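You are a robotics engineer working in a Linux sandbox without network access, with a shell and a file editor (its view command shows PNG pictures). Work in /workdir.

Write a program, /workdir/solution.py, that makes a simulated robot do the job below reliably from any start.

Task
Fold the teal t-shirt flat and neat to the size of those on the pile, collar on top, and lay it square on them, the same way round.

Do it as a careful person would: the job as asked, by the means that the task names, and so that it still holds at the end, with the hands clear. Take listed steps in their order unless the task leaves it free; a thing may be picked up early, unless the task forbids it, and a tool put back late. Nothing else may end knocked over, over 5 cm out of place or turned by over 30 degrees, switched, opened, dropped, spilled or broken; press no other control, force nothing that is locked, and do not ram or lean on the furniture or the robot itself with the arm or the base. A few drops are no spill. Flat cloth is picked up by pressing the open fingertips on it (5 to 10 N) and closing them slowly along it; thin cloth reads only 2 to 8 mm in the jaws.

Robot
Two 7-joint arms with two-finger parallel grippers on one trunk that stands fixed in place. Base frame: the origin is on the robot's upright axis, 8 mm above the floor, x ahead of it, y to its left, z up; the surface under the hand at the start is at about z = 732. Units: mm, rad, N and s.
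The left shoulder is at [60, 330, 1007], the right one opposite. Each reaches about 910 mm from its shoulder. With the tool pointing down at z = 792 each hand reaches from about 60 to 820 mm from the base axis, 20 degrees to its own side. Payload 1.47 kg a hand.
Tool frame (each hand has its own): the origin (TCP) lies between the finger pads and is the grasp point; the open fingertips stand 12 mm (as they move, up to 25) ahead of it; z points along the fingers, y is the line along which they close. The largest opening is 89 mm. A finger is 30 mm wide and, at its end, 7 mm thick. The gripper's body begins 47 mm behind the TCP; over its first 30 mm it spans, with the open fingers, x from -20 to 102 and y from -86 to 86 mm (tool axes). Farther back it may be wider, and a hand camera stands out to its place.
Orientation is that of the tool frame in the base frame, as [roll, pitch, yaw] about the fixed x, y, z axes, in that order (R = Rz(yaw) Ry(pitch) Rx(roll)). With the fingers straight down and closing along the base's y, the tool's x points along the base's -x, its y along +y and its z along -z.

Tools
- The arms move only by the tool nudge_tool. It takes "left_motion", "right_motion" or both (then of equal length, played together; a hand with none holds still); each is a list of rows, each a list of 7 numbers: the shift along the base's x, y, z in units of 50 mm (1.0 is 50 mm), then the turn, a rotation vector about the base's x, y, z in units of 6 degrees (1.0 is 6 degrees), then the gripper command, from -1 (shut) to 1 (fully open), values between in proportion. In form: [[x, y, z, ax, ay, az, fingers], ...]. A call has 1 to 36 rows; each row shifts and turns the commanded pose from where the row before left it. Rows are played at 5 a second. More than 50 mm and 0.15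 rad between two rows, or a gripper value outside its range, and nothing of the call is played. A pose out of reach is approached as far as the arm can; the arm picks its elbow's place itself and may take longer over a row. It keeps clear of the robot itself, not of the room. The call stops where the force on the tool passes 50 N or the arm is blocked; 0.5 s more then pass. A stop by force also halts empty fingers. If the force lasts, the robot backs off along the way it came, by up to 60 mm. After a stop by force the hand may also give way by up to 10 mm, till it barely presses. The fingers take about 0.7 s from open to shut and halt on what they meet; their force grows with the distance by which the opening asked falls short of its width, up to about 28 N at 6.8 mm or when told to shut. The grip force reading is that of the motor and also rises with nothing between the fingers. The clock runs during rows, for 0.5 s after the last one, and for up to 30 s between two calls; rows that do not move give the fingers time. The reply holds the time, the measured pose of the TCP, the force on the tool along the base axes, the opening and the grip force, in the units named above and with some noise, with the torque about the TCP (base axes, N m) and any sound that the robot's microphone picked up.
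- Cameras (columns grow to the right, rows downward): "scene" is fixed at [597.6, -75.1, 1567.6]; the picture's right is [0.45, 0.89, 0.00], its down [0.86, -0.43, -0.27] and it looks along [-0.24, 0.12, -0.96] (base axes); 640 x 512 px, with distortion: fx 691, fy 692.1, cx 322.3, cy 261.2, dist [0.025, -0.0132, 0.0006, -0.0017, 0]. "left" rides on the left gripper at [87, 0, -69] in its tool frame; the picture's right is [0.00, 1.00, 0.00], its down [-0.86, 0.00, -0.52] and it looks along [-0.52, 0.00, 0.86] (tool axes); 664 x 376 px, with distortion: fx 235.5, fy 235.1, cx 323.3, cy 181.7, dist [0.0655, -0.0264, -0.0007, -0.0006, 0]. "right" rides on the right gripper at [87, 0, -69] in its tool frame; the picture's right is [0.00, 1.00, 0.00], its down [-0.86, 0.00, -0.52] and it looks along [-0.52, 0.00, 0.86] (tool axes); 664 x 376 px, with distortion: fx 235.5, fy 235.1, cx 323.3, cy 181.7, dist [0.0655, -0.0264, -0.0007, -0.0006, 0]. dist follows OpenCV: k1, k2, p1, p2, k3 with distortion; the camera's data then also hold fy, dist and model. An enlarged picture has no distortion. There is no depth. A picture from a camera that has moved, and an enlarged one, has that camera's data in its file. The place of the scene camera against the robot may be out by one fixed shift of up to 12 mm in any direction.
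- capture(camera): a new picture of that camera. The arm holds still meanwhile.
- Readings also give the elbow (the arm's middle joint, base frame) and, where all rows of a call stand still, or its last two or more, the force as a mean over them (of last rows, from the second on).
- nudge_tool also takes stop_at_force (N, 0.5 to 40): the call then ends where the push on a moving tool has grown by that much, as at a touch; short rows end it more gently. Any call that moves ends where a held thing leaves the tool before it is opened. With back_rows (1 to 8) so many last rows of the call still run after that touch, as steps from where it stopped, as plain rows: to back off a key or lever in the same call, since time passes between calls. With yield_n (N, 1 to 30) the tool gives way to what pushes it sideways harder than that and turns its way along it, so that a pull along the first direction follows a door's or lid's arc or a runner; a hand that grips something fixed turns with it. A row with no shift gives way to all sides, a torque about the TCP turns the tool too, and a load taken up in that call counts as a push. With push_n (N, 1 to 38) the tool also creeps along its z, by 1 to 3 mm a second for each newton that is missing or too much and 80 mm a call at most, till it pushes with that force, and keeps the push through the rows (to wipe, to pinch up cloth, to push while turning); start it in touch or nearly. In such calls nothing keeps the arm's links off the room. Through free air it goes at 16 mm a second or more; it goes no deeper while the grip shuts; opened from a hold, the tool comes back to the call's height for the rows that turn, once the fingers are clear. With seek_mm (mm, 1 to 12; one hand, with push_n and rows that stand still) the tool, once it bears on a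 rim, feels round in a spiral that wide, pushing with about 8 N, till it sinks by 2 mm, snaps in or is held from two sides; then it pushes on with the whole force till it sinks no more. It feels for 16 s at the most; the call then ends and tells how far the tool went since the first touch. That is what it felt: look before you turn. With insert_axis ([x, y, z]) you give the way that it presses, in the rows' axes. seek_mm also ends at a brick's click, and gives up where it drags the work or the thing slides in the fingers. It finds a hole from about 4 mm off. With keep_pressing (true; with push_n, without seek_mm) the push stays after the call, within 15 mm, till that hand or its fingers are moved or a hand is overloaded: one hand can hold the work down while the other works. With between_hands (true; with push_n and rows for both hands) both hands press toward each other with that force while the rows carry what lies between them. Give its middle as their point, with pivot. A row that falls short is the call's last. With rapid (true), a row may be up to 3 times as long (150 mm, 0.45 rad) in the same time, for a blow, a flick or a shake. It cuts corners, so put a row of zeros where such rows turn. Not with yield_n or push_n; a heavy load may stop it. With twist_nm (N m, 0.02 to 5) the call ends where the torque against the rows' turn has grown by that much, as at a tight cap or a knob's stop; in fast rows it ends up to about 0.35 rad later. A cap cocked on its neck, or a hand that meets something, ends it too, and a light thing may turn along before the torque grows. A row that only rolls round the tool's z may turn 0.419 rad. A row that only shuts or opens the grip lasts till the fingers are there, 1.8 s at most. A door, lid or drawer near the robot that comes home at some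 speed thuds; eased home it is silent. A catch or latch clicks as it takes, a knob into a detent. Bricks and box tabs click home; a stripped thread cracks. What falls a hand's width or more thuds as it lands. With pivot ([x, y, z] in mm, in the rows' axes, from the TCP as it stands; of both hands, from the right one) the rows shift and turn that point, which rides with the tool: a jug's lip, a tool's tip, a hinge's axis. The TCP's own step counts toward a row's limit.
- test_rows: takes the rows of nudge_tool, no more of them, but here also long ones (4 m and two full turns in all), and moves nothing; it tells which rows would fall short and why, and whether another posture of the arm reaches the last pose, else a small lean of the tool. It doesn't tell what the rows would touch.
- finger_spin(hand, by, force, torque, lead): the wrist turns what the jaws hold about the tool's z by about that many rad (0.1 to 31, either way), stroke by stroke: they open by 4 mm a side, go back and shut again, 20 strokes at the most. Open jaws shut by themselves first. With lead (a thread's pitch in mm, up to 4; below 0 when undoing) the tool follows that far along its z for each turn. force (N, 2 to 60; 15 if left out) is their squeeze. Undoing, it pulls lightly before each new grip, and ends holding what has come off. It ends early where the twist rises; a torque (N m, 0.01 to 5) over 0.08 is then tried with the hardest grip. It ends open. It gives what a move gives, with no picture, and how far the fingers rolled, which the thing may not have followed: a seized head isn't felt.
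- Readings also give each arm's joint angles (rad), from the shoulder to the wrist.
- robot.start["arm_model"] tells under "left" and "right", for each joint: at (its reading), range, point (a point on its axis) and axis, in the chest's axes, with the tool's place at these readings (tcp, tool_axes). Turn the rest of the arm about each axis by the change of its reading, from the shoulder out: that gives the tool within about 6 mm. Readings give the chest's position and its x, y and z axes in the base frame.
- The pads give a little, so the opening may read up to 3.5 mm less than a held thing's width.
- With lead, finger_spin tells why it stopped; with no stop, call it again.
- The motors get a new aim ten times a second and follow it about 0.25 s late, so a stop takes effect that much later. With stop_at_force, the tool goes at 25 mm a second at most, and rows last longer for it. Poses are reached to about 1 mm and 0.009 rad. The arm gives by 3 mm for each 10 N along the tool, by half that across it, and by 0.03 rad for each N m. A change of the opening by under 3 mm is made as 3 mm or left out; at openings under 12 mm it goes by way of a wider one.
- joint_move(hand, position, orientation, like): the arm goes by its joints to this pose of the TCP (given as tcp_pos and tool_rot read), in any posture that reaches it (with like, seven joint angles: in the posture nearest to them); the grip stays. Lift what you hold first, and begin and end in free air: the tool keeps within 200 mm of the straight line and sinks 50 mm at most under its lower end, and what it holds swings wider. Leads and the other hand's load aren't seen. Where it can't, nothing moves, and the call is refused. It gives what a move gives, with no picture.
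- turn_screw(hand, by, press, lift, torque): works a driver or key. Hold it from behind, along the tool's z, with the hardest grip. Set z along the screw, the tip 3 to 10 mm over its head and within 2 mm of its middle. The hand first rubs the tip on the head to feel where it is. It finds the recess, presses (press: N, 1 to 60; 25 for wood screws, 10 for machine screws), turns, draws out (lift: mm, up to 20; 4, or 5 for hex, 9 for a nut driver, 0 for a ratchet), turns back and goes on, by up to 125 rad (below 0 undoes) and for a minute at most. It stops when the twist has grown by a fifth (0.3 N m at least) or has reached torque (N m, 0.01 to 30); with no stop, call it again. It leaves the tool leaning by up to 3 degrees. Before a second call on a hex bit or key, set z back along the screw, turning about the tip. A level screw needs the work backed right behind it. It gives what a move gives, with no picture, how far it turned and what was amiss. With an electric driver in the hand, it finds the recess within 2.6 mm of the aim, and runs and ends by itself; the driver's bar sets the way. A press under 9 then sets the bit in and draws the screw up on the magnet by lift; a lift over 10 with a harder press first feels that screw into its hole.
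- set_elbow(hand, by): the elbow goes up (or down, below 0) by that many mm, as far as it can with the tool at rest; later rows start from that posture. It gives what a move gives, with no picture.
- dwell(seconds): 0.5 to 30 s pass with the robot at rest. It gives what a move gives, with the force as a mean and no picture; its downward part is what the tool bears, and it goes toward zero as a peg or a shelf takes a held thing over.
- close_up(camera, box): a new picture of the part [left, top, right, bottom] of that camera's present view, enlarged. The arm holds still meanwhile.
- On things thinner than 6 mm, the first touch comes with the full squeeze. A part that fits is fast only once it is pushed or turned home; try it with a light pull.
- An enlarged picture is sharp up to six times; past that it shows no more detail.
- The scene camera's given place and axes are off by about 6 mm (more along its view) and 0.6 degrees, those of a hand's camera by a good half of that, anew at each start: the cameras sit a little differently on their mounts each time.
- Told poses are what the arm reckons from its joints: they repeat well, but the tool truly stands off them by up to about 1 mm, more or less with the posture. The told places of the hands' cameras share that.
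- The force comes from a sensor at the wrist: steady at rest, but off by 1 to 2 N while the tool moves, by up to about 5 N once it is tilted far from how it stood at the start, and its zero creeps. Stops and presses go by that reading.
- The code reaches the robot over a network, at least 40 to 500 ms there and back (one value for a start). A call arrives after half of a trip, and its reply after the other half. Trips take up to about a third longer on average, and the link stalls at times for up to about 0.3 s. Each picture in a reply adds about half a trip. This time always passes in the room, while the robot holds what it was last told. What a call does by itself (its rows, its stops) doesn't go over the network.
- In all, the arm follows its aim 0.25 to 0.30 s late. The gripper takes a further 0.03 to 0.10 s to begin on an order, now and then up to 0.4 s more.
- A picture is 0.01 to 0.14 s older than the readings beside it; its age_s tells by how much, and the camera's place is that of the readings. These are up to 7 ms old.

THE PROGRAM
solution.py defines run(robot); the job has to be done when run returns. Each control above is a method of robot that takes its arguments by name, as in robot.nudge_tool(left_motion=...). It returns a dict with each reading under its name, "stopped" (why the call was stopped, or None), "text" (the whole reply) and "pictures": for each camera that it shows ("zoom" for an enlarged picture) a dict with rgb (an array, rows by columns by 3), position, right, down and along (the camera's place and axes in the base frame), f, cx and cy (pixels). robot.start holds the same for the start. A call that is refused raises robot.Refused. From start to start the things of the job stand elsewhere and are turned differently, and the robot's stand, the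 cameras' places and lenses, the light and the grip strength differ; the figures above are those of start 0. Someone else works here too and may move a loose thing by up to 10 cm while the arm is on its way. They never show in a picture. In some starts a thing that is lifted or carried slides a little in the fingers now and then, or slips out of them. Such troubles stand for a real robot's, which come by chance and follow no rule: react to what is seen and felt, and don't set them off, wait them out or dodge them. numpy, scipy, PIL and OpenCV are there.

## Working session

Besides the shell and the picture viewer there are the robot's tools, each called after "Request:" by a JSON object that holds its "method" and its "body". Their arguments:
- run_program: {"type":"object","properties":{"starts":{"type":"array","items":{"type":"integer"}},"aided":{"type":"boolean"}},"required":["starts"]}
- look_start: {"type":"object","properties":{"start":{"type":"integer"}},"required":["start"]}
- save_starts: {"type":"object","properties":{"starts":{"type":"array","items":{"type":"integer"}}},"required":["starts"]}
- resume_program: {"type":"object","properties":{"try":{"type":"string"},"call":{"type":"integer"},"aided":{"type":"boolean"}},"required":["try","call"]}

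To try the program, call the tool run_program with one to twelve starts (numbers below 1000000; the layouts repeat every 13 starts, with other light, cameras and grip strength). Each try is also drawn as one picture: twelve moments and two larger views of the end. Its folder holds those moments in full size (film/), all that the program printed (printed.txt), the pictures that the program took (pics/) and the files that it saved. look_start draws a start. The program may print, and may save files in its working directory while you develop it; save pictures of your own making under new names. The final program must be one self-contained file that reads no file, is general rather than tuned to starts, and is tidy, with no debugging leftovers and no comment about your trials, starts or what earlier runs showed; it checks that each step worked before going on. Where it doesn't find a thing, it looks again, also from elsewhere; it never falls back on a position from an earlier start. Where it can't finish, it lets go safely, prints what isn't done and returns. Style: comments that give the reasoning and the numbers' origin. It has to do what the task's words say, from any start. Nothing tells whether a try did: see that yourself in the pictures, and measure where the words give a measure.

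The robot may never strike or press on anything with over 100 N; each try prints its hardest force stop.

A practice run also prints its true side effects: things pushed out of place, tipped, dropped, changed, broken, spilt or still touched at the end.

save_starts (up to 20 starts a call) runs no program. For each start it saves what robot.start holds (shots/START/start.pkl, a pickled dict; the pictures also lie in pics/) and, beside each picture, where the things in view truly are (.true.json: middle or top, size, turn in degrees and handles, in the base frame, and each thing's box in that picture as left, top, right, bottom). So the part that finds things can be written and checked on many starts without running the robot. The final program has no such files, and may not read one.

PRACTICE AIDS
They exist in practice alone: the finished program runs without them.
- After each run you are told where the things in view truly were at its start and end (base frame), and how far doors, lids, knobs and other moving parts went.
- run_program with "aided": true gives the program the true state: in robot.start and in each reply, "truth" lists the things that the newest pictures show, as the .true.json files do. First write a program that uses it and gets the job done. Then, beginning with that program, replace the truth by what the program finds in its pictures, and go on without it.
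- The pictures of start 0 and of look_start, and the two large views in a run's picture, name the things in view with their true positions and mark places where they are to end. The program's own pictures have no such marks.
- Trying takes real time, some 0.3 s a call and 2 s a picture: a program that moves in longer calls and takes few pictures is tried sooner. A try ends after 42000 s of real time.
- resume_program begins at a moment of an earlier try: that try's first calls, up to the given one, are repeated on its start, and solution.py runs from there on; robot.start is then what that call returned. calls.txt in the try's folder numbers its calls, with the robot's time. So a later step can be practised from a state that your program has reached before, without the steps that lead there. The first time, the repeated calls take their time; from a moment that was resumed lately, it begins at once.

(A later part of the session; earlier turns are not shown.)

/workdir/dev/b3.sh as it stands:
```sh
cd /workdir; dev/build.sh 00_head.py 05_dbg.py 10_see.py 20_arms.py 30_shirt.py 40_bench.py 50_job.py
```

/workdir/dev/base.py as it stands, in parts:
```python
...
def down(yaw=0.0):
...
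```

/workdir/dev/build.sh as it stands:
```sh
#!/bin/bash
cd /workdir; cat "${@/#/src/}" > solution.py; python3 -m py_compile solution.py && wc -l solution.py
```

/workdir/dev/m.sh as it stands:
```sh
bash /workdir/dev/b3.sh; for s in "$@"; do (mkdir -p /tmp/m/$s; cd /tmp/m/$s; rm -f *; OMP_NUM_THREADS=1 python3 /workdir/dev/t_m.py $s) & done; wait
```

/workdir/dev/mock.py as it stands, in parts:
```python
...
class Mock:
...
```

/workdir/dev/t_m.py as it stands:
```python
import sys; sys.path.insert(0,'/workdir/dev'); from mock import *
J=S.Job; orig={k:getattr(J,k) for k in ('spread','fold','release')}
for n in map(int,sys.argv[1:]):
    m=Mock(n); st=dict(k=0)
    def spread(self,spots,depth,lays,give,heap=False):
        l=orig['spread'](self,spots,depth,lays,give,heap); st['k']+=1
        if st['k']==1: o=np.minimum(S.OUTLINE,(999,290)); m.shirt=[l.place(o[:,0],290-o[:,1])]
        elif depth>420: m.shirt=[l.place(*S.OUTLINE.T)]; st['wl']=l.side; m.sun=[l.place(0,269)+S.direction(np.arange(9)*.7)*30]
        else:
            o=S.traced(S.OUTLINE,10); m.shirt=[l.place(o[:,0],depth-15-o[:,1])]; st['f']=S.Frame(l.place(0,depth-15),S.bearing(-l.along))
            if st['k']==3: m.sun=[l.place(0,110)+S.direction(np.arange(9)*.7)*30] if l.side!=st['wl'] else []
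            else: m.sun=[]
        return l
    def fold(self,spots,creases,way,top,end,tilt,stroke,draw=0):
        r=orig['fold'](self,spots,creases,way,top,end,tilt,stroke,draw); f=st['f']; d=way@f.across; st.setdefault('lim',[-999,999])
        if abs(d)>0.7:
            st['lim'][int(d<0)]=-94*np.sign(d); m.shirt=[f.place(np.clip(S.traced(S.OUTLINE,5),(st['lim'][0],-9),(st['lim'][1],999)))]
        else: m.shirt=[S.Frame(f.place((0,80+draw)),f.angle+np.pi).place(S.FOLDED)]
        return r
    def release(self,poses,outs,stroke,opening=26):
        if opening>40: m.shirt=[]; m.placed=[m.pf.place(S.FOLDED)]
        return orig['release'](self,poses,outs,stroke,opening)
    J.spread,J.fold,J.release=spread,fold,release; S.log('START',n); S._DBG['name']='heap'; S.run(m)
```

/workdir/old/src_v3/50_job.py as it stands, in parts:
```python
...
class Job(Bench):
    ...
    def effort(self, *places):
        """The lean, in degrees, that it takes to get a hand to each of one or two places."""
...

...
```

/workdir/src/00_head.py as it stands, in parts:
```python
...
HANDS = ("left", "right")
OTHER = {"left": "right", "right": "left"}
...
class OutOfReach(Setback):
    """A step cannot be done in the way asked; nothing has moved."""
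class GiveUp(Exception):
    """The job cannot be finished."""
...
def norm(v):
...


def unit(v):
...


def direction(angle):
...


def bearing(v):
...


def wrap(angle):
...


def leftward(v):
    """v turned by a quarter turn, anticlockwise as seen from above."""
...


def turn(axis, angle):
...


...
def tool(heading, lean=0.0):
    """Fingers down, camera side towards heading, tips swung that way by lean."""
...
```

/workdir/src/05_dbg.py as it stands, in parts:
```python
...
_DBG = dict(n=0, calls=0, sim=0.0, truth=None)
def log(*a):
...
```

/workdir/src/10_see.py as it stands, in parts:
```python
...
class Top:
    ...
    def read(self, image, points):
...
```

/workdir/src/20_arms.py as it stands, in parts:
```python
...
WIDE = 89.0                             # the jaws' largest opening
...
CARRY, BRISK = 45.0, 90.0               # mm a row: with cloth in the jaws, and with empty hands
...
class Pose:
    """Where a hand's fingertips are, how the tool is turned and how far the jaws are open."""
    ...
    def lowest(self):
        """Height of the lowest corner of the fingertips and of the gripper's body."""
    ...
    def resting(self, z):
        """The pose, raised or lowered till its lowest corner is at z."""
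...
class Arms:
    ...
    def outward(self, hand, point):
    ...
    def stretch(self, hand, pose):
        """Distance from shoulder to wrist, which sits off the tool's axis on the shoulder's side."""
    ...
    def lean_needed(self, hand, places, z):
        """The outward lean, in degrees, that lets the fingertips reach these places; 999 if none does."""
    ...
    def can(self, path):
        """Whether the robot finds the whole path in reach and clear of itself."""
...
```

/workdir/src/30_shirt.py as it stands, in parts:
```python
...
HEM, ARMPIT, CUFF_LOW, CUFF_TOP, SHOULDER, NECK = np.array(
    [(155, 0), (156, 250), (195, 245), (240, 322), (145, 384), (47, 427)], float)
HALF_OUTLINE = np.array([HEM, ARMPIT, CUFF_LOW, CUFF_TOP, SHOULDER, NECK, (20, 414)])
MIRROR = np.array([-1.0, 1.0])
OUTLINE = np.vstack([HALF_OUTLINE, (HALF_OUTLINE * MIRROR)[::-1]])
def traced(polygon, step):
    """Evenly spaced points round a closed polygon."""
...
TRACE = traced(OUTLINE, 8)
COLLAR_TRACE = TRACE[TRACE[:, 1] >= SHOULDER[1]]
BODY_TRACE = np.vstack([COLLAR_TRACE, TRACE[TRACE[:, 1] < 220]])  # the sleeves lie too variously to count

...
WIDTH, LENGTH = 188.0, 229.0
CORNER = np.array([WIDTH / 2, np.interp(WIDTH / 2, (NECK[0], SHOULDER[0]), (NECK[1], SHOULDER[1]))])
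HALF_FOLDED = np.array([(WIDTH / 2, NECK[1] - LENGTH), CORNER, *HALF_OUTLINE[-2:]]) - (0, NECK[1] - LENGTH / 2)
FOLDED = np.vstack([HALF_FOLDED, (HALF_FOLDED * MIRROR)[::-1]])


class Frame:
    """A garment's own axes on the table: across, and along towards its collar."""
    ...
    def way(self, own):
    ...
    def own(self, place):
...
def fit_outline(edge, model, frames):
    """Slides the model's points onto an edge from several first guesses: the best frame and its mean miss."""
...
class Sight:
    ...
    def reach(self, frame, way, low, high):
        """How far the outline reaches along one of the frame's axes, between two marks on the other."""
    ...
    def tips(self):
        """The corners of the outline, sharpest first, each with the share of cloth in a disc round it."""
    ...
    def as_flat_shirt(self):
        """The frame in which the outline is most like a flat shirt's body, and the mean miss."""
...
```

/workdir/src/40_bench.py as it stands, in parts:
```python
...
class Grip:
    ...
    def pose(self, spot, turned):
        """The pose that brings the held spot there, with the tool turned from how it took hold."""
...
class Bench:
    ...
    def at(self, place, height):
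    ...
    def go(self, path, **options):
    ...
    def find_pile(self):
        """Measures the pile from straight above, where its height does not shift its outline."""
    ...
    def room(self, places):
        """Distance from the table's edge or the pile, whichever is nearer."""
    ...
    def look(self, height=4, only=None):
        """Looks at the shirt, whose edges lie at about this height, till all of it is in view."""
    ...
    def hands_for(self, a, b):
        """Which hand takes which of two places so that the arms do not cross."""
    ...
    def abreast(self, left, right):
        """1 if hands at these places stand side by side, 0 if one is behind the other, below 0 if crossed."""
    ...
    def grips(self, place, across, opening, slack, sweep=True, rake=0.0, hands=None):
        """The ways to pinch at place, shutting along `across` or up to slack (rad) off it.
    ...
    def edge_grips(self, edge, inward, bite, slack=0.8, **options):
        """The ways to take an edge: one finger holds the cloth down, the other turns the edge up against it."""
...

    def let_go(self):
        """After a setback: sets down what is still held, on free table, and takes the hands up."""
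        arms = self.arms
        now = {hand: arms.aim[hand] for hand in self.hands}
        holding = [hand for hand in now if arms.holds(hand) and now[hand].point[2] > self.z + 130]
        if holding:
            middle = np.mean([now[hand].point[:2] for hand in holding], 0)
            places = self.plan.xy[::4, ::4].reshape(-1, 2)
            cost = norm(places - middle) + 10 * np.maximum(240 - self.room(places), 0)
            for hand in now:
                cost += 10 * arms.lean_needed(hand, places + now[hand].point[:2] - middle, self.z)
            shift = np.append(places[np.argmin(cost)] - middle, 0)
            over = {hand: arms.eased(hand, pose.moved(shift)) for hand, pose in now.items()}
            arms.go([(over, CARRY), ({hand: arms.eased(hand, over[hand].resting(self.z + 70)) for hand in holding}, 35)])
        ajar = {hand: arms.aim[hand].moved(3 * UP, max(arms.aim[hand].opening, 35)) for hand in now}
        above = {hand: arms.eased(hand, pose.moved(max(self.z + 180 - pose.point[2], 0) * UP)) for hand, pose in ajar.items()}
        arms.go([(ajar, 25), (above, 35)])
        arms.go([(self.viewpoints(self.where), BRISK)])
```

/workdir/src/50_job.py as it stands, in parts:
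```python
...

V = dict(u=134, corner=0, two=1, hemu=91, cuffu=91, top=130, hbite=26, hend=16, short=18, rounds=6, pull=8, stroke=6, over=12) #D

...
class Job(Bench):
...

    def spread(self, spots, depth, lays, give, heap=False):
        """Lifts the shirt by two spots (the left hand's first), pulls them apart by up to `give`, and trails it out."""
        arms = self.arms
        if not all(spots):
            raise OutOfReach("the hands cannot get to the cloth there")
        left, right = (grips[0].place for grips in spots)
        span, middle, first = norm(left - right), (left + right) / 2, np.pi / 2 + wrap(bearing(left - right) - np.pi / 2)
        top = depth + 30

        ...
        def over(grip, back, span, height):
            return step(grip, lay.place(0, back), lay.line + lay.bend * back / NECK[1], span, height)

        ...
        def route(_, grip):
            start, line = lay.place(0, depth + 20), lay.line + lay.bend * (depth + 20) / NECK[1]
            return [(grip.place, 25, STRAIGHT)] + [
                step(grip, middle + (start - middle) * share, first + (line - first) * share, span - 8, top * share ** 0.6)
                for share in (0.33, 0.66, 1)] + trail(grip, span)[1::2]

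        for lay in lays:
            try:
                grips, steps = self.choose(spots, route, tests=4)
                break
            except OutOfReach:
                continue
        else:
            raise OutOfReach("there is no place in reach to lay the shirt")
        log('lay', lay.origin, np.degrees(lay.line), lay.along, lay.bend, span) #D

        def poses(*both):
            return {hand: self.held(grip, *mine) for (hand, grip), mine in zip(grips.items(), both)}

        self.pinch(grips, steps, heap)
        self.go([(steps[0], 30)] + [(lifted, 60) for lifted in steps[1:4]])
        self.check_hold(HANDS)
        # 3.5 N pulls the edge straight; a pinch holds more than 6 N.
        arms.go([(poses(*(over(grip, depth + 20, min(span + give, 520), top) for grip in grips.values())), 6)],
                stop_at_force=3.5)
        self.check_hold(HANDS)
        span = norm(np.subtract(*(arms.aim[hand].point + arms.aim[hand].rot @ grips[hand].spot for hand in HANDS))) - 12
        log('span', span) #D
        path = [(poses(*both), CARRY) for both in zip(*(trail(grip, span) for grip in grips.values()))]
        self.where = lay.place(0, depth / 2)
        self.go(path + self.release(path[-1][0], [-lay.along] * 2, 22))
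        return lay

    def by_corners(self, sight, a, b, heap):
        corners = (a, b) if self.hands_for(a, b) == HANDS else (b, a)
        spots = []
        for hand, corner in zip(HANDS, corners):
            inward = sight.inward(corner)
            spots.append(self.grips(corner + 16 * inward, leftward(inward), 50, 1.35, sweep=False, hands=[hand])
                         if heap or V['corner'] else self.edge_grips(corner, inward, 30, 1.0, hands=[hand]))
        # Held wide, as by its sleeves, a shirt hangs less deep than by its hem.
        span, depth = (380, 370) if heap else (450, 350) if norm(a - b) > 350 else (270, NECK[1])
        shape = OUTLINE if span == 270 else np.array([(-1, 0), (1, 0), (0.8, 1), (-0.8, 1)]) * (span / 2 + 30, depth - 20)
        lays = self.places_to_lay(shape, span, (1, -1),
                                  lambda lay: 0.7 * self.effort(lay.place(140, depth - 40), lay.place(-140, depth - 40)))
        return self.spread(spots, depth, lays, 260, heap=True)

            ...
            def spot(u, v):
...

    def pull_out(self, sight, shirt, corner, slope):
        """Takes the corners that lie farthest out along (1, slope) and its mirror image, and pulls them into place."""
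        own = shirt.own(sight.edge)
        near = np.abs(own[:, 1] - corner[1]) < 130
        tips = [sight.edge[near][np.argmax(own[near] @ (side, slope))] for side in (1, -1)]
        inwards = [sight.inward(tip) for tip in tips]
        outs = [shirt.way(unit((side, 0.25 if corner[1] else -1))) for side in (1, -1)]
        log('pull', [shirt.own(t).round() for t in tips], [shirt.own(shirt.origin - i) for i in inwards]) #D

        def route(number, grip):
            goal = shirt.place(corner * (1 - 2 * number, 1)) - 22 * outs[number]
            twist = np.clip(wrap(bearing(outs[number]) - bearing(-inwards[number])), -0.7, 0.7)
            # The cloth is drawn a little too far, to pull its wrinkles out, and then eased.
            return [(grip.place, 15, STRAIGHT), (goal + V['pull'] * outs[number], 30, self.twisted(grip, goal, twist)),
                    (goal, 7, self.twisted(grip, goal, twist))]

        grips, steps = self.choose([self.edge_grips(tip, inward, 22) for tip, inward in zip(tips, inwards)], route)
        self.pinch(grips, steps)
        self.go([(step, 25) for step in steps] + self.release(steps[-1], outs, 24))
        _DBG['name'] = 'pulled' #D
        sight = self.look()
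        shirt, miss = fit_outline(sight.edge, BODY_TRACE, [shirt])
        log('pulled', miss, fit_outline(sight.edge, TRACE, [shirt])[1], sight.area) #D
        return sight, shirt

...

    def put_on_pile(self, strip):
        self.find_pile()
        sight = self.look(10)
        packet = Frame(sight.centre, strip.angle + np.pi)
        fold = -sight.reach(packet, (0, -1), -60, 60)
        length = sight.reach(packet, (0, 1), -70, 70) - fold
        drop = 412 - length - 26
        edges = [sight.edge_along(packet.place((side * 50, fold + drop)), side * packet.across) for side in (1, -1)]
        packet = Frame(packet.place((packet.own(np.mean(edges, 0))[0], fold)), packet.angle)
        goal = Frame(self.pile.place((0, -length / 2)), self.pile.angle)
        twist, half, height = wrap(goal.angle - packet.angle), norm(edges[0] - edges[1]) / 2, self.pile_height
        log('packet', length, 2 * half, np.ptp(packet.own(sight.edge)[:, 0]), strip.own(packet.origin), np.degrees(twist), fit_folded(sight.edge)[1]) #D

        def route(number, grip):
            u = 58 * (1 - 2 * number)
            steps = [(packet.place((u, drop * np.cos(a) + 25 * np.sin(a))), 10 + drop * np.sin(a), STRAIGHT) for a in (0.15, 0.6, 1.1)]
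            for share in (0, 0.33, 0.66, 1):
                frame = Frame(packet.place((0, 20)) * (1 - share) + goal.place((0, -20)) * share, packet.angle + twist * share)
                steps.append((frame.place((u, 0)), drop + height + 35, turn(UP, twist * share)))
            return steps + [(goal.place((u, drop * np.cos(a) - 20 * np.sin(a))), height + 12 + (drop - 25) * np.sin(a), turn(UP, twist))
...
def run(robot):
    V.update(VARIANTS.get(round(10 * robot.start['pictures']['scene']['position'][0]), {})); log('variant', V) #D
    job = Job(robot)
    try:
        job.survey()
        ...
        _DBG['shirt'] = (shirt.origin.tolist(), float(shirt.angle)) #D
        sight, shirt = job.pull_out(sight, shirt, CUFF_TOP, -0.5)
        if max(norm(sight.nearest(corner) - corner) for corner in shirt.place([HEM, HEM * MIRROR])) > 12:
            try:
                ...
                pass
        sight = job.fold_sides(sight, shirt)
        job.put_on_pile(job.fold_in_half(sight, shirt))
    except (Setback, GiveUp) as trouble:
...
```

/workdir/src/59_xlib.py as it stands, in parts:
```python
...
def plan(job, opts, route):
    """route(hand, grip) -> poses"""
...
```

```bash
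cd /workdir && python3 - <<'E'
p='src/30_shirt.py'; s=open(p).read()
s=s.rstrip('\n')+'''

    def neck(self):
        """The neck's frame, if the outline shows it: a shallow notch between two tips, far from the middle."""
        hull = np.sort(cv2.convexHull(self.edge.astype(np.float32), returnPoints=False)[:, 0])
        found = []
        for i, j in zip(hull, np.roll(hull, -1)):
            a, b = self.edge[[i, j]]
            half = norm(b - a) / 2
            if not 0.7 < half / NECK[0] < 1.23:
                continue
            frame = Frame((a + b) / 2, bearing(leftward(a - b)))
            notch = frame.own(np.roll(self.edge, -i, 0)[:(j - i) % len(self.edge)])
            depth = -notch[np.abs(notch[:, 0]) < 15, 1].mean()
            # 40 mm from the tips, flat shoulders have fallen away by 18 mm.
            falls = [-self.reach(frame, (0, 1), u - 5, u + 5) for u in (half + 40, -half - 40)]
            aside, back = np.abs(frame.own(self.centre))
            if 5 < depth < 28 and 3 < min(falls) and max(falls) < 40 and aside < 70 and back > 170:
                found.append((abs(half - NECK[0]), frame))
        return min(found, key=lambda option: option[0])[1] if found else None

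    def shoulders(self, neck, distance):
        """The places on the outline at this distance either side of the neck."""
        edge = np.roll(self.edge, -np.argmin(norm(self.edge - neck.origin)), 0)
        far = edge[norm(edge - neck.origin) > distance]
        return far[0], far[-1]


'''
s=s.replace("COLLAR_TRACE = TRACE[TRACE[:, 1] >= SHOULDER[1]]\nBODY_TRACE = np.vstack([COLLAR_TRACE, TRACE[TRACE[:, 1] < 220]])","BODY_TRACE = TRACE[(TRACE[:, 1] >= SHOULDER[1]) | (TRACE[:, 1] < 220)]")
open(p,'w').write(s)

p='src/50_job.py'; s=open(p).read()
a=s.index("V = dict("); b=s.index("    def spread(self")
s=s[:a]+'''V = dict(u=140, sbite=18, two=1, hemu=91, cuffu=91, top=130, hbite=26, hend=16, short=18, rounds=6, least=3, pull=8, stroke=6, over=12, slack=12, force=0) #D


class Lay:
    """Where cloth is trailed out: its held edge ends at origin, and it runs off from there along `along`."""

    def __init__(self, origin, line, side):
        # line points from the right hand to the left; the cloth lies to its left (side 1) or right (-1).
        self.origin, self.line, self.side = origin, line, side
        self.along = direction(line + side * np.pi / 2)

    def place(self, left, back):
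        return self.origin + np.multiply.outer(back, self.along) + np.multiply.outer(left, direction(self.line))


class Job(Bench):

    # Spreading the shirt out

    def folding_effort(self, spot):
        """How hard it is to fold a flat shirt whose own point (u, v) lies at spot(u, v)."""
        cost = sum(weight * self.effort(spot(u, v), spot(-u, v)) for weight, u, v in ((0.5, 72, 410), (0.3, 72, 0), (0.3, 225, 320)))
        for hem, cuff in ((spot(side * HEM[0], 35), spot(side * 225, 310)) for side in (1, -1)):
            cost += 0.3 * np.minimum(self.effort(hem, cuff), 80 + self.effort(hem) + self.effort(cuff))
        return cost

    def places_to_lay(self, shape, span, sides, later):
        """Where cloth of this shape can be laid, best first. later(lay) is the cost of the next steps there."""
        arms = self.arms
        depth = shape[:, 1].max()
        cover = traced(shape, 45)
        cover = np.vstack([cover, (cover + cover.mean(0)) / 2])
        places = self.plan.xy[::3, ::3].reshape(-1, 2)
        places = places[(self.room(places) > 10) & (self.effort(places) < 90)]
        found = []
        for line, side in itertools.product(np.radians(np.arange(20, 161, 10)), sides):
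            lay = Lay(places, line, side)
            under = Lay(places[:, None], line, side).place(*cover.T)
            cost = later(lay) + 3 * np.maximum(55 - self.plan.read(self.off_pile, under).min(1), 0)
            cost += np.maximum(50 - self.plan.read(self.on_table, under).min(1), 0) ** 2 / 25
            ends, starts = ([lay.place(left, back) for left in (span / 2, -span / 2)] for back in (0, depth))
            for hand, end, start in zip(HANDS, ends, starts):
                cost += 0.5 * arms.lean_needed(hand, end, self.z) + 0.1 * arms.lean_needed(hand, start, self.z + depth)
                cost += np.abs(norm(end - arms.shoulder[hand][:2]) - 520) / 100
            cost += 200 * np.maximum(0.35 - self.abreast(*starts), 0) + 60 * (1 - self.abreast(*ends))
            found.append((cost.min(), Lay(places[np.argmin(cost)], line, side)))
        found.sort(key=lambda option: option[0])
        log('lays', [(int(c), int(np.degrees(l.line)), int(l.side)) for c, l in found[:5]]) #D
        return [lay for cost, lay in found[:6] if cost < 600]

'''+s[b:]
s=s.replace("lay.line + lay.bend * back / NECK[1]","lay.line").replace("start, line = lay.place(0, depth + 20), lay.line + lay.bend * (depth + 20) / NECK[1]","start = lay.place(0, depth + 20)").replace("first + (line - first) * share","first + (lay.line - first) * share").replace("lay.along, lay.bend, span)","lay.along, span)")
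s=s.replace("for hand in HANDS))) - 12","for hand in HANDS))) - V['slack']")
a=s.index("    def by_corners(self"); b=s.index("    def pull_out(self")
s=s[:a]+'''    def face_down(self, sight, left, right):
        """The sides of the line between two held places on which the shirt may be laid, to come face down."""
        side = leftward(unit(left - right)) @ (sight.centre - left)
        if abs(side) < 90:  # it is still a heap
            return 1, -1
        return [-np.sign(side) if sight.print_area > 500 else np.sign(side)]

    def by_corners(self, sight, corners, heap):
        spots = []
        for hand, corner in zip(HANDS, corners):
            inward = sight.inward(corner)
            spots.append(self.grips(corner + 16 * inward, leftward(inward), 50, 1.35, sweep=False, hands=[hand])
                         if heap else self.edge_grips(corner, inward, 30, 1.0, hands=[hand]))
        # Held wide, as by its sleeves, a shirt hangs less deep than by its hem.
        span, depth = (380, 370) if heap else (450, 350) if norm(corners[0] - corners[1]) > 350 else (270, NECK[1])
        shape = OUTLINE if span == 270 else np.array([(-1, 0), (1, 0), (0.8, 1), (-0.8, 1)]) * (span / 2 + 30, depth - 20)

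        def later(lay):
            if span == 270:
                return self.folding_effort(lambda u, v: lay.place(u, v - 20))
            return 0.7 * self.effort(lay.place(140, depth - 40), lay.place(-140, depth - 40))

        lays = self.places_to_lay(shape - (0, 20), span, self.face_down(sight, *corners), later)
        return self.spread(spots, depth, lays, 260, heap=True)

    def corner_pairs(self, sight, lay):
        """Pairs of corners to take a shapeless shirt by, best first.

        What hung lowest is the shirt's other end, so taking its two corners soon leads to the hem."""
        pairs = sorted(itertools.combinations([tip for tip, _ in sight.tips()], 2), key=lambda pair: -norm(pair[0] - pair[1]))
        if lay:
            pairs.insert(0, [sight.edge[np.argmax(sight.edge @ (lay.along + side * direction(lay.line)))] for side in (0.8, -0.8)])
        return [(a, b) for a, b in pairs if norm(a - b) > 120][:6]

    def by_shoulders(self, sight, shoulders, neck):
        """Hung by its shoulders, the shirt loses its twists and its sleeves fall out."""
        depth = NECK[1] - 0.29 * V['u']
        shape = (0, depth - 15) - np.clip(OUTLINE, (-230, 0), (230, NECK[1]))
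        spots = [self.edge_grips(place, unit(sight.centre - 120 * neck.along - place), V['sbite'], hands=[hand])
                 for hand, place in zip(HANDS, shoulders)]
        lays = self.places_to_lay(shape, 1.9 * V['u'], self.face_down(sight, *shoulders),
                                  lambda lay: self.folding_effort(lambda u, v: lay.place(u, depth - 15 - v)))
        return self.spread(spots, depth, lays, 70)

    def flatten(self):
        """Gets the shirt flat and face down; returns the sight of it and its frame."""
        lay = last = None
        for attempt in range(V['rounds']):
            sight = self.look()
            shirt, miss = sight.as_flat_shirt()
            neck = sight.neck()
            sleeves = [sight.reach(shirt, (side, 0), 200, 380) for side in (1, -1)]
            log('flat?', miss, fit_outline(sight.edge, TRACE, [shirt])[1], np.array(sleeves), sight.area, bool(neck)) #D
            if neck and miss < 7 and min(sleeves) > 185 and sight.print_area < 300 and attempt >= V['least']:
                return sight, shirt
            ways = [(self.by_corners, pair, lay is None) for pair in self.corner_pairs(sight, lay)]
            if neck and last != self.by_shoulders:
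                ways.insert(0, (self.by_shoulders, sight.shoulders(neck, V['u']), neck))
            for last, pair, more in ways:
                _DBG['name'] = last.__name__[3:]; log('by', _DBG['name']) #D
                try:
                    lay = last(sight, pair if self.hands_for(*pair) == HANDS else pair[::-1], more)
                    break
                except OutOfReach:
                    continue
                except Setback as setback:
                    log('setback', setback) #D
                    self.let_go()
                    lay = last = None
                    break
            else:
                raise GiveUp("the hands cannot get to the shirt")
        self.look() #D
        raise GiveUp("the shirt would not lie flat")

'''+s[b:]
a=s.index("    def put_on_pile(self"); b=s.index("        fold = -sight.reach(packet")
s=s[:a]+'''    def turn_round(self, angle):
        """Lays the open fingertips on the folded shirt and turns it on the table, to lie like the pile."""
        arms = self.arms
        sight = self.look(10)
        twist = wrap(self.pile.angle - angle)
        if abs(twist) < 0.6:
            return sight, angle
        places = self.plan.xy[::2, ::2].reshape(-1, 2)
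        # Its corners sweep a circle of 150 mm, and afterwards the hands need room beside it.
        cost = norm(places - sight.centre) + 5 * np.maximum(165 - self.room(places), 0)
        goal = places[np.argmin(cost)]
        options = []
        for hand, by, flip in itertools.product(self.hands, (twist, twist - np.sign(twist) * 2 * np.pi), np.arange(4) * np.pi / 2):
            first = wrap(angle + flip - bearing(arms.outward(hand, goal)))
            poses = [Pose(self.at(sight.centre + (goal - sight.centre) * min(2 * share, 1), 0), tool(angle + flip + by * share), WIDE)
                     for share in np.linspace(0, 1, 5)]
            options.append((max(abs(first), abs(first + by)) + arms.stretch(hand, poses[-1]) / 300, hand, poses))
        for _, hand, poses in sorted(options, key=lambda option: option[0])[:8]:
            path = [({hand: poses[0].resting(self.z + 140), OTHER[hand]: self.aside(OTHER[hand], [goal])}, BRISK),
                    ({hand: poses[0].resting(self.z + 40)}, 35)]
            if arms.can(path + [({hand: pose.resting(self.z + 8)}, 20) for pose in poses]):
                break
        else:
            raise OutOfReach("no hand can turn the folded shirt where it lies")
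        self.go(path)
        # The pads grip cloth far better than the table does, so a light touch takes all of it along.
        arms.go([({hand: poses[0].resting(self.z + 5)}, 5)], stop_at_force=3.5)
        level = arms.aim[hand].lowest()
        self.where = goal
        self.go([({hand: pose.resting(level)}, 20) for pose in poses[1:]] + self.rise({hand: poses[-1].resting(level)}))
        _DBG['name'] = 'spun' #D
        return self.look(10), self.pile.angle

    def put_on_pile(self, strip):
        self.find_pile()
        sight, angle = self.turn_round(strip.angle + np.pi)
        packet, _ = fit_outline(sight.edge, traced(FOLDED, 5), [Frame(sight.centre, angle)])
'''+s[b:]
s=s.replace("strip.own(packet.origin), np.degrees(twist)","np.degrees(twist)")
a=s.index("        sight, shirt = job.pull_out(sight, shirt, CUFF_TOP"); b=s.index("        sight = job.fold_sides")
s=s[:a]+'''        if V['force']:
            try:
                sight, shirt = job.pull_out(sight, shirt, CUFF_TOP, -0.3)
            except OutOfReach:
                pass
'''+s[b:]
open(p,'w').write(s)

open('dev/t_m.py','w').write('''import sys; sys.path.insert(0,'/workdir/dev'); from mock import *
J=S.Job; orig={k:getattr(J,k) for k in ('spread','fold','release','rise')}
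for n in map(int,sys.argv[1:]):
    m=Mock(n); st=dict(k=0)
    def spread(self,spots,depth,lays,give,heap=False):
        l=orig['spread'](self,spots,depth,lays,give,heap); st['k']+=1
        if st['k']==1: o=np.minimum(S.OUTLINE,(999,310)); m.shirt=[l.place(o[:,0],310-o[:,1])]
        elif depth>420: m.shirt=[l.place(*(S.OUTLINE-(0,20)).T)]; st['f']=S.Frame(l.place(0,-20),S.bearing(l.along))
        else: o=S.traced(S.OUTLINE,4); m.shirt=[l.place(o[:,0],depth-15-o[:,1])]; st['f']=S.Frame(l.place(0,depth-15),S.bearing(-l.along))
        return l
    def fold(self,spots,creases,way,top,end,tilt,stroke,draw=0):
        r=orig['fold'](self,spots,creases,way,top,end,tilt,stroke,draw); f=st['f']; d=way@f.across; st.setdefault('lim',[-999,999])
        if abs(d)>0.7:
            st['lim'][int(d<0)]=-94*np.sign(d); m.shirt=[f.place(np.clip(S.traced(S.OUTLINE,5),(st['lim'][0],-9),(st['lim'][1],999)))]
        else: m.shirt=[S.Frame(f.place((0,80+draw)),f.angle+np.pi).place(S.FOLDED)]
        return r
    def rise(self,poses):
        if len(poses)==1 and list(poses.values())[0].opening==89: m.shirt=[S.Frame(self.where,self.pile.angle).place(S.FOLDED)]
        return orig['rise'](self,poses)
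    def release(self,poses,outs,stroke,opening=26):
        if opening>40: m.shirt=[]; m.placed=[m.pf.place(S.FOLDED)]
        return orig['release'](self,poses,outs,stroke,opening)
    J.spread,J.fold,J.release,J.rise=spread,fold,release,rise; S.log('START',n); S._DBG['name']='heap'; S.run(m)
''')
open('dev/ms.sh','w').write('''for s in "$@"; do echo "== $s $(grep -E "\\] lay " /tmp/m/$s/log.txt | tail -1 | cut -c18-60) $(grep -E "no way|\\] placed " /tmp/m/$s/log.txt | cut -c18-60 | tail -3 | tr '\\n' ' ') $(grep -oE "\\] grips [0-9.]+" /tmp/m/$s/log.txt | awk '{print $3}' | tr '\\n' ' ')"; done\n''')
E
bash dev/m.sh 0 1 3 4 5 6 7 8 9 10 11 12 13 2>&1 | tail -20; bash dev/ms.sh 0 1 3 4 5 6 7 8 9 10 11 12 13
```

```text
/workdir/solution.py:79: RuntimeWarning: invalid value encountered in cast
  print(f"[{_time.time()-_T0:5.0f} {_DBG['sim']:5.1f} c{_DBG['calls']}]", *[np.round(x).astype(int).tolist() if isinstance(x, np.ndarray) and x.size and np.abs(x).max() > 20 else (round(float(x), 2) if isinstance(x, (float, np.floating)) else x) for x in a], file=f)
/workdir/solution.py:79: RuntimeWarning: invalid value encountered in cast
  print(f"[{_time.time()-_T0:5.0f} {_DBG['sim']:5.1f} c{_DBG['calls']}]", *[np.round(x).astype(int).tolist() if isinstance(x, np.ndarray) and x.size and np.abs(x).max() > 20 else (round(float(x), 2) if isinstance(x, (float, np.floating)) else x) for x in a], file=f)
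/workdir/solution.py:79: RuntimeWarning: invalid value encountered in cast
  print(f"[{_time.time()-_T0:5.0f} {_DBG['sim']:5.1f} c{_DBG['calls']}]", *[np.round(x).astype(int).tolist() if isinstance(x, np.ndarray) and x.size and np.abs(x).max() > 20 else (round(float(x), 2) if isinstance(x, (float, np.floating)) else x) for x in a], file=f)
/workdir/solution.py:79: RuntimeWarning: invalid value encountered in cast
  print(f"[{_time.time()-_T0:5.0f} {_DBG['sim']:5.1f} c{_DBG['calls']}]", *[np.round(x).astype(int).tolist() if isinstance(x, np.ndarray) and x.size and np.abs(x).max() > 20 else (round(float(x), 2) if isinstance(x, (float, np.floating)) else x) for x in a], file=f)
/workdir/solution.py:79: RuntimeWarning: invalid value encountered in cast
  print(f"[{_time.time()-_T0:5.0f} {_DBG['sim']:5.1f} c{_DBG['calls']}]", *[np.round(x).astype(int).tolist() if isinstance(x, np.ndarray) and x.size and np.abs(x).max() > 20 else (round(float(x), 2) if isinstance(x, (float, np.floating)) else x) for x in a], file=f)
/workdir/solution.py:79: RuntimeWarning: invalid value encountered in cast
  print(f"[{_time.time()-_T0:5.0f} {_DBG['sim']:5.1f} c{_DBG['calls']}]", *[np.round(x).astype(int).tolist() if isinstance(x, np.ndarray) and x.size and np.abs(x).max() > 20 else (round(float(x), 2) if isinstance(x, (float, np.floating)) else x) for x in a], file=f)
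/workdir/solution.py:79: RuntimeWarning: invalid value encountered in cast
  print(f"[{_time.time()-_T0:5.0f} {_DBG['sim']:5.1f} c{_DBG['calls']}]", *[np.round(x).astype(int).tolist() if isinstance(x, np.ndarray) and x.size and np.abs(x).max() > 20 else (round(float(x), 2) if isinstance(x, (float, np.floating)) else x) for x in a], file=f)
/workdir/solution.py:79: RuntimeWarning: invalid value encountered in cast
  print(f"[{_time.time()-_T0:5.0f} {_DBG['sim']:5.1f} c{_DBG['calls']}]", *[np.round(x).astype(int).tolist() if isinstance(x, np.ndarray) and x.size and np.abs(x).max() > 20 else (round(float(x), 2) if isinstance(x, (float, np.floating)) else x) for x in a], file=f)
/workdir/solution.py:79: RuntimeWarning: invalid value encountered in cast
  print(f"[{_time.time()-_T0:5.0f} {_DBG['sim']:5.1f} c{_DBG['calls']}]", *[np.round(x).astype(int).tolist() if isinstance(x, np.ndarray) and x.size and np.abs(x).max() > 20 else (round(float(x), 2) if isinstance(x, (float, np.floating)) else x) for x in a], file=f)
Not done: the hands cannot fold the shirt in half where it lies
Not done: the hands cannot get to the cloth there
== 0  lay [747, 59] 80.0 [-0.98  0.17] 256.92  placed [-96, -118] [96, 113]  0.84 1.88 1.9 1.13 1.23 2.88 0.79 
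== 1  lay [733, 77] 90.0 [-1.  0.] 256.92  placed [-95, -118] [96, 113]  0.98 1.73 1.4 1.16 0.94 2.58 0.81 
== 3  lay [601, -1] 90.0 [-1.  0.] 256.92  placed [-96, -118] [96, 113]  0.51 1.01 0.92 0.55 0.54 1.01 0.7 
== 4  lay [761, 84] 90.0 [-1.  0.] 256.92  placed [-96, -118] [96, 113]  1.14 1.87 1.78 1.34 1.08 3.14 1.24 
== 5  lay [721, 25] 90.0 [-1.  0.] 256.87  placed [-95, -118] [96, 113]  1.28 1.47 1.17 1.03 0.94 2.39 0.85 
== 6  lay [689, 121] 90.0 [-1.  0.] 256.92  placed [-96, -118] [96, 113]  0.82 1.47 1.14 0.83 0.79 1.88 0.68 
== 7  lay [725, 66] 90.0 [-1.  0.] 254.96  placed [-96, -118] [95, 114]  0.68 1.58 1.23 1.1 0.91 2.4 0.94 
== 8  lay [832, 92] 70.0 [-0.94  0.34] 256.9  no way [3, 0] 0 0  no way [3, 0] 0 0  no way [3, 0] 0 0  1.5 2.38 2.79 1.94 0.24 1.0 
== 9  lay [705, 13] 90.0 [-1.  0.] 256.92  placed [-96, -118] [95, 113]  0.87 1.49 1.1 0.93 0.86 1.87 0.82 
== 10  lay [792, -73] 90.0 [-1.  0.] 256.87  no way [48, 48] 0 0  1.35 2.22 2.56 1.26 1.57 3.73 
== 11  lay [680, 242] 80.0 [-0.98  0.17] 257.14  placed [-96, -118] [95, 113]  0.94 1.84 1.67 0.97 2.53 1.93 0.83 
== 12  lay [764, 33] 90.0 [-1.  0.] 256.92  placed [-96, -118] [96, 113]  0.84 1.9 1.78 1.25 1.11 3.14 0.97 
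== 13  lay [644, -34] 90.0 [-1.  0.] 256.87  placed [-96, -118] [95, 113]  0.59 1.2 0.93 0.64 0.69 1.13 1.04 
```

```bash
cd /workdir && python3 - <<'E'
p='src/05_dbg.py'; s=open(p).read()
s=s.replace("np.round(x).astype(int).tolist() if","np.round(np.clip(x, -9999, 9999)).astype(int).tolist() if"); open(p,'w').write(s)
p='src/50_job.py'; s=open(p).read()
a=s.index("    def turn_round(self"); b=s.index("    def put_on_pile(self")
s=s[:a]+s[b:]
s=s.replace("        sight, angle = self.turn_round(strip.angle + np.pi)\n","""        sight, angle = self.look(10), strip.angle + np.pi
        if abs(wrap(self.pile.angle - angle)) > 0.6:
            self.spin(sight, wrap(self.pile.angle - angle))
            sight, angle = self.look(10), self.pile.angle
""")
s=s.replace("""            ways = [(self.by_corners, pair, lay is None)""","""            if V['spin'] == 'shirt' and neck and sight.print_area < 300 and neck.along[0] > 0:
                self.spin(sight, wrap(np.pi - neck.angle))
                lay, last = Lay(self.where, np.pi / 2, -1), None
                continue
            ways = [(self.by_corners, pair, lay is None)""")
s=s.replace("""        job.put_on_pile(job.fold_in_half""","""        if V['spin'] == 'strip':
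            job.spin(sight, wrap(np.pi - shirt.angle))
            sight = job.look(6)
            shirt, _ = fit_outline(sight.edge, traced(np.clip(TRACE, (-94, 0), (94, 999)), 6), [Frame(sight.centre + (207, 0), np.pi)])
        job.put_on_pile(job.fold_in_half""")
s=s.replace("slack=12, force=0)","slack=12, force=0, spin='packet')")
s=s.replace("traced(np.clip(TRACE, (-94, 0), (94, 999)), 6)","traced(STRIP, 6)")
open(p,'w').write(s)
p='src/30_shirt.py'; s=open(p).read()
s=s.replace("FOLDED = np.vstack([HALF_FOLDED, (HALF_FOLDED * MIRROR)[::-1]])\n","FOLDED = np.vstack([HALF_FOLDED, (HALF_FOLDED * MIRROR)[::-1]])\nHALF_STRIP = np.array([(WIDTH / 2, 0), CORNER, *HALF_OUTLINE[-2:]])\nSTRIP = np.vstack([HALF_STRIP, (HALF_STRIP * MIRROR)[::-1]])\n"); open(p,'w').write(s)
p='src/40_bench.py'; s=open(p).read()
s=s.replace("    def let_go(self):",'''    def spin(self, sight, twist):
        """Lays one hand's open fingertips on the shirt and turns it on the table, where it has room for that."""
        arms = self.arms
        radius = norm(sight.edge - sight.centre).max()
        places = self.plan.xy[::2, ::2].reshape(-1, 2)
        cost = norm(places - sight.centre) + 5 * np.maximum(min(radius + 15, 260) - self.room(places), 0)
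        goal = places[np.argmin(cost)]
        options = []
        for hand, by in itertools.product(self.hands, (twist, twist - np.sign(twist) * 2 * np.pi)):
            first = bearing(arms.outward(hand, goal)) - by / 2
            poses = [Pose(self.at(sight.centre + (goal - sight.centre) * min(2 * share, 1), 0), tool(first + by * share), WIDE)
                     for share in np.linspace(0, 1, 5)]
            options.append((abs(by) + arms.stretch(hand, poses[-1]) / 100, hand, poses))
        for _, hand, poses in sorted(options, key=lambda option: option[0]):
            path = [({hand: poses[0].resting(self.z + 140), OTHER[hand]: self.aside(OTHER[hand], [goal])}, BRISK),
                    ({hand: poses[0].resting(self.z + 30)}, 35)]
            if arms.can(path + [({hand: pose.resting(self.z + 8)}, 20) for pose in poses]):
                break
        else:
            raise OutOfReach("no hand can turn the shirt where it lies")
        self.go(path)
        # The pads grip cloth far better than the table does, so a light touch takes all of it along.
        arms.go([({hand: poses[0].resting(self.z + 1)}, 4)], stop_at_force=3.5)
        level = arms.aim[hand].lowest()
        self.where = goal
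        log('spin', hand, sight.centre, goal, level - self.z) #D
        self.go([({hand: pose.resting(level)}, 20) for pose in poses[1:]] + self.rise({hand: poses[-1].resting(level)}))
        _DBG['name'] = 'spun' #D

    def let_go(self):'''); open(p,'w').write(s)
p='dev/t_m.py'; s=open(p).read()
a=s.index("    def rise(self"); b=s.index("    def release(")
s=s[:a]+'''    def spin(self,sight,tw):
        orig['spin'](self,sight,tw); R=S.turn(S.UP,tw)[:2,:2]; mv=lambda p:self.where+(p-sight.centre)@R.T
        m.shirt=[mv(q) for q in m.shirt]; st['f']=S.Frame(mv(st['f'].origin),st['f'].angle+tw)
'''+s[b:]
s=s.replace("'rise'","'spin'").replace("J.rise=spread,fold,release,rise","J.spin=spread,fold,release,spin; S.V.update(eval(os.environ.get('V','{}')))"); open(p,'w').write(s)
E
for v in "dict(spin='shirt',least=4)" "dict(spin='strip',force=1)"; do V=$v bash dev/m.sh 0 4 8 11 12 13 2>&1 | tail; bash dev/ms.sh 0 4 8 11 12 13; done
```

```text
1417 solution.py
== 0  lay [432, 104] 100.0 [0.98 0.17] 256.92  placed [-96, -118] [96, 113]  0.84 1.88 1.8 1.8 2.05 0.91 1.27 
== 4  lay [446, 84] 90.0 [1. 0.] 256.99  placed [-96, -118] [96, 113]  1.14 1.87 1.73 2.15 2.29 1.1 1.63 
== 8  lay [532, 197] 70.0 [ 0.94 -0.34] 255.06  no way [5, 24] 0 0 ] placed [-96, -118] [96, 113]  1.5 2.38 2.75 1.32 0.37 2.34 1.32 1.96 
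== 11  lay [380, 227] 80.0 [ 0.98 -0.17] 256.87  no way [24, 24] 0 0  placed [-96, -118] [95, 113]  0.94 1.84 1.43 0.45 0.17 1.09 1.07 1.34 
== 12  lay [434, 33] 90.0 [1. 0.] 256.98  placed [-96, -118] [96, 113]  0.84 1.9 1.65 1.74 1.67 0.93 1.44 
== 13  lay [314, -19] 90.0 [1. 0.] 256.91  placed [-96, -118] [95, 113]  0.59 1.2 1.02 0.94 0.9 1.02 1.48 
1417 solution.py
== 0  lay [747, 59] 80.0 [-0.98  0.17] 256.92  placed [-96, -118] [96, 113]  0.84 1.88 1.9 0.84 1.13 1.23 1.18 1.32 
== 4  lay [761, 84] 90.0 [-1.  0.] 256.92  placed [-96, -118] [96, 113]  1.14 1.87 1.78 0.87 1.34 1.08 1.27 1.78 
== 8  lay [832, 92] 70.0 [-0.94  0.34] 256.9  no way [24, 22] 0 0 ] placed [-96, -118] [96, 113]  1.5 2.38 2.79 1.61 1.97 0.24 1.0 1.26 1.63 
== 11  lay [680, 242] 80.0 [-0.98  0.17] 257.14  placed [-96, -118] [95, 113]  0.94 1.84 1.67 0.83 0.97 2.53 1.17 1.41 
== 12  lay [764, 33] 90.0 [-1.  0.] 256.92  placed [-96, -118] [96, 113]  0.84 1.9 1.78 0.86 1.26 1.11 0.97 1.48 
== 13  lay [644, -34] 90.0 [-1.  0.] 256.87  placed [-96, -118] [95, 113]  0.59 1.2 0.93 0.55 0.64 0.69 1.03 1.5 
```

```bash
cd /workdir && bash dev/b3.sh && python3 - <<'E'
import sys; sys.path.insert(0,'dev'); import variants
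st=[0,4,8,5, 7,12,1,11, 3,6,9,13]
vs=[]
for i in range(12):
    sp=('shirt','strip','packet')[i//4]
    vs.append(dict(spin=sp,least=4 if sp=='shirt' else 3,u=(140,160)[i%2],force=(i//2)%2,stroke=(6,25,25,6)[i%4],over=(12,12,0)[i//4] if i%4 in(0,3) else 12))
variants.add(st,vs)
E
```

```text
1417 solution.py
```

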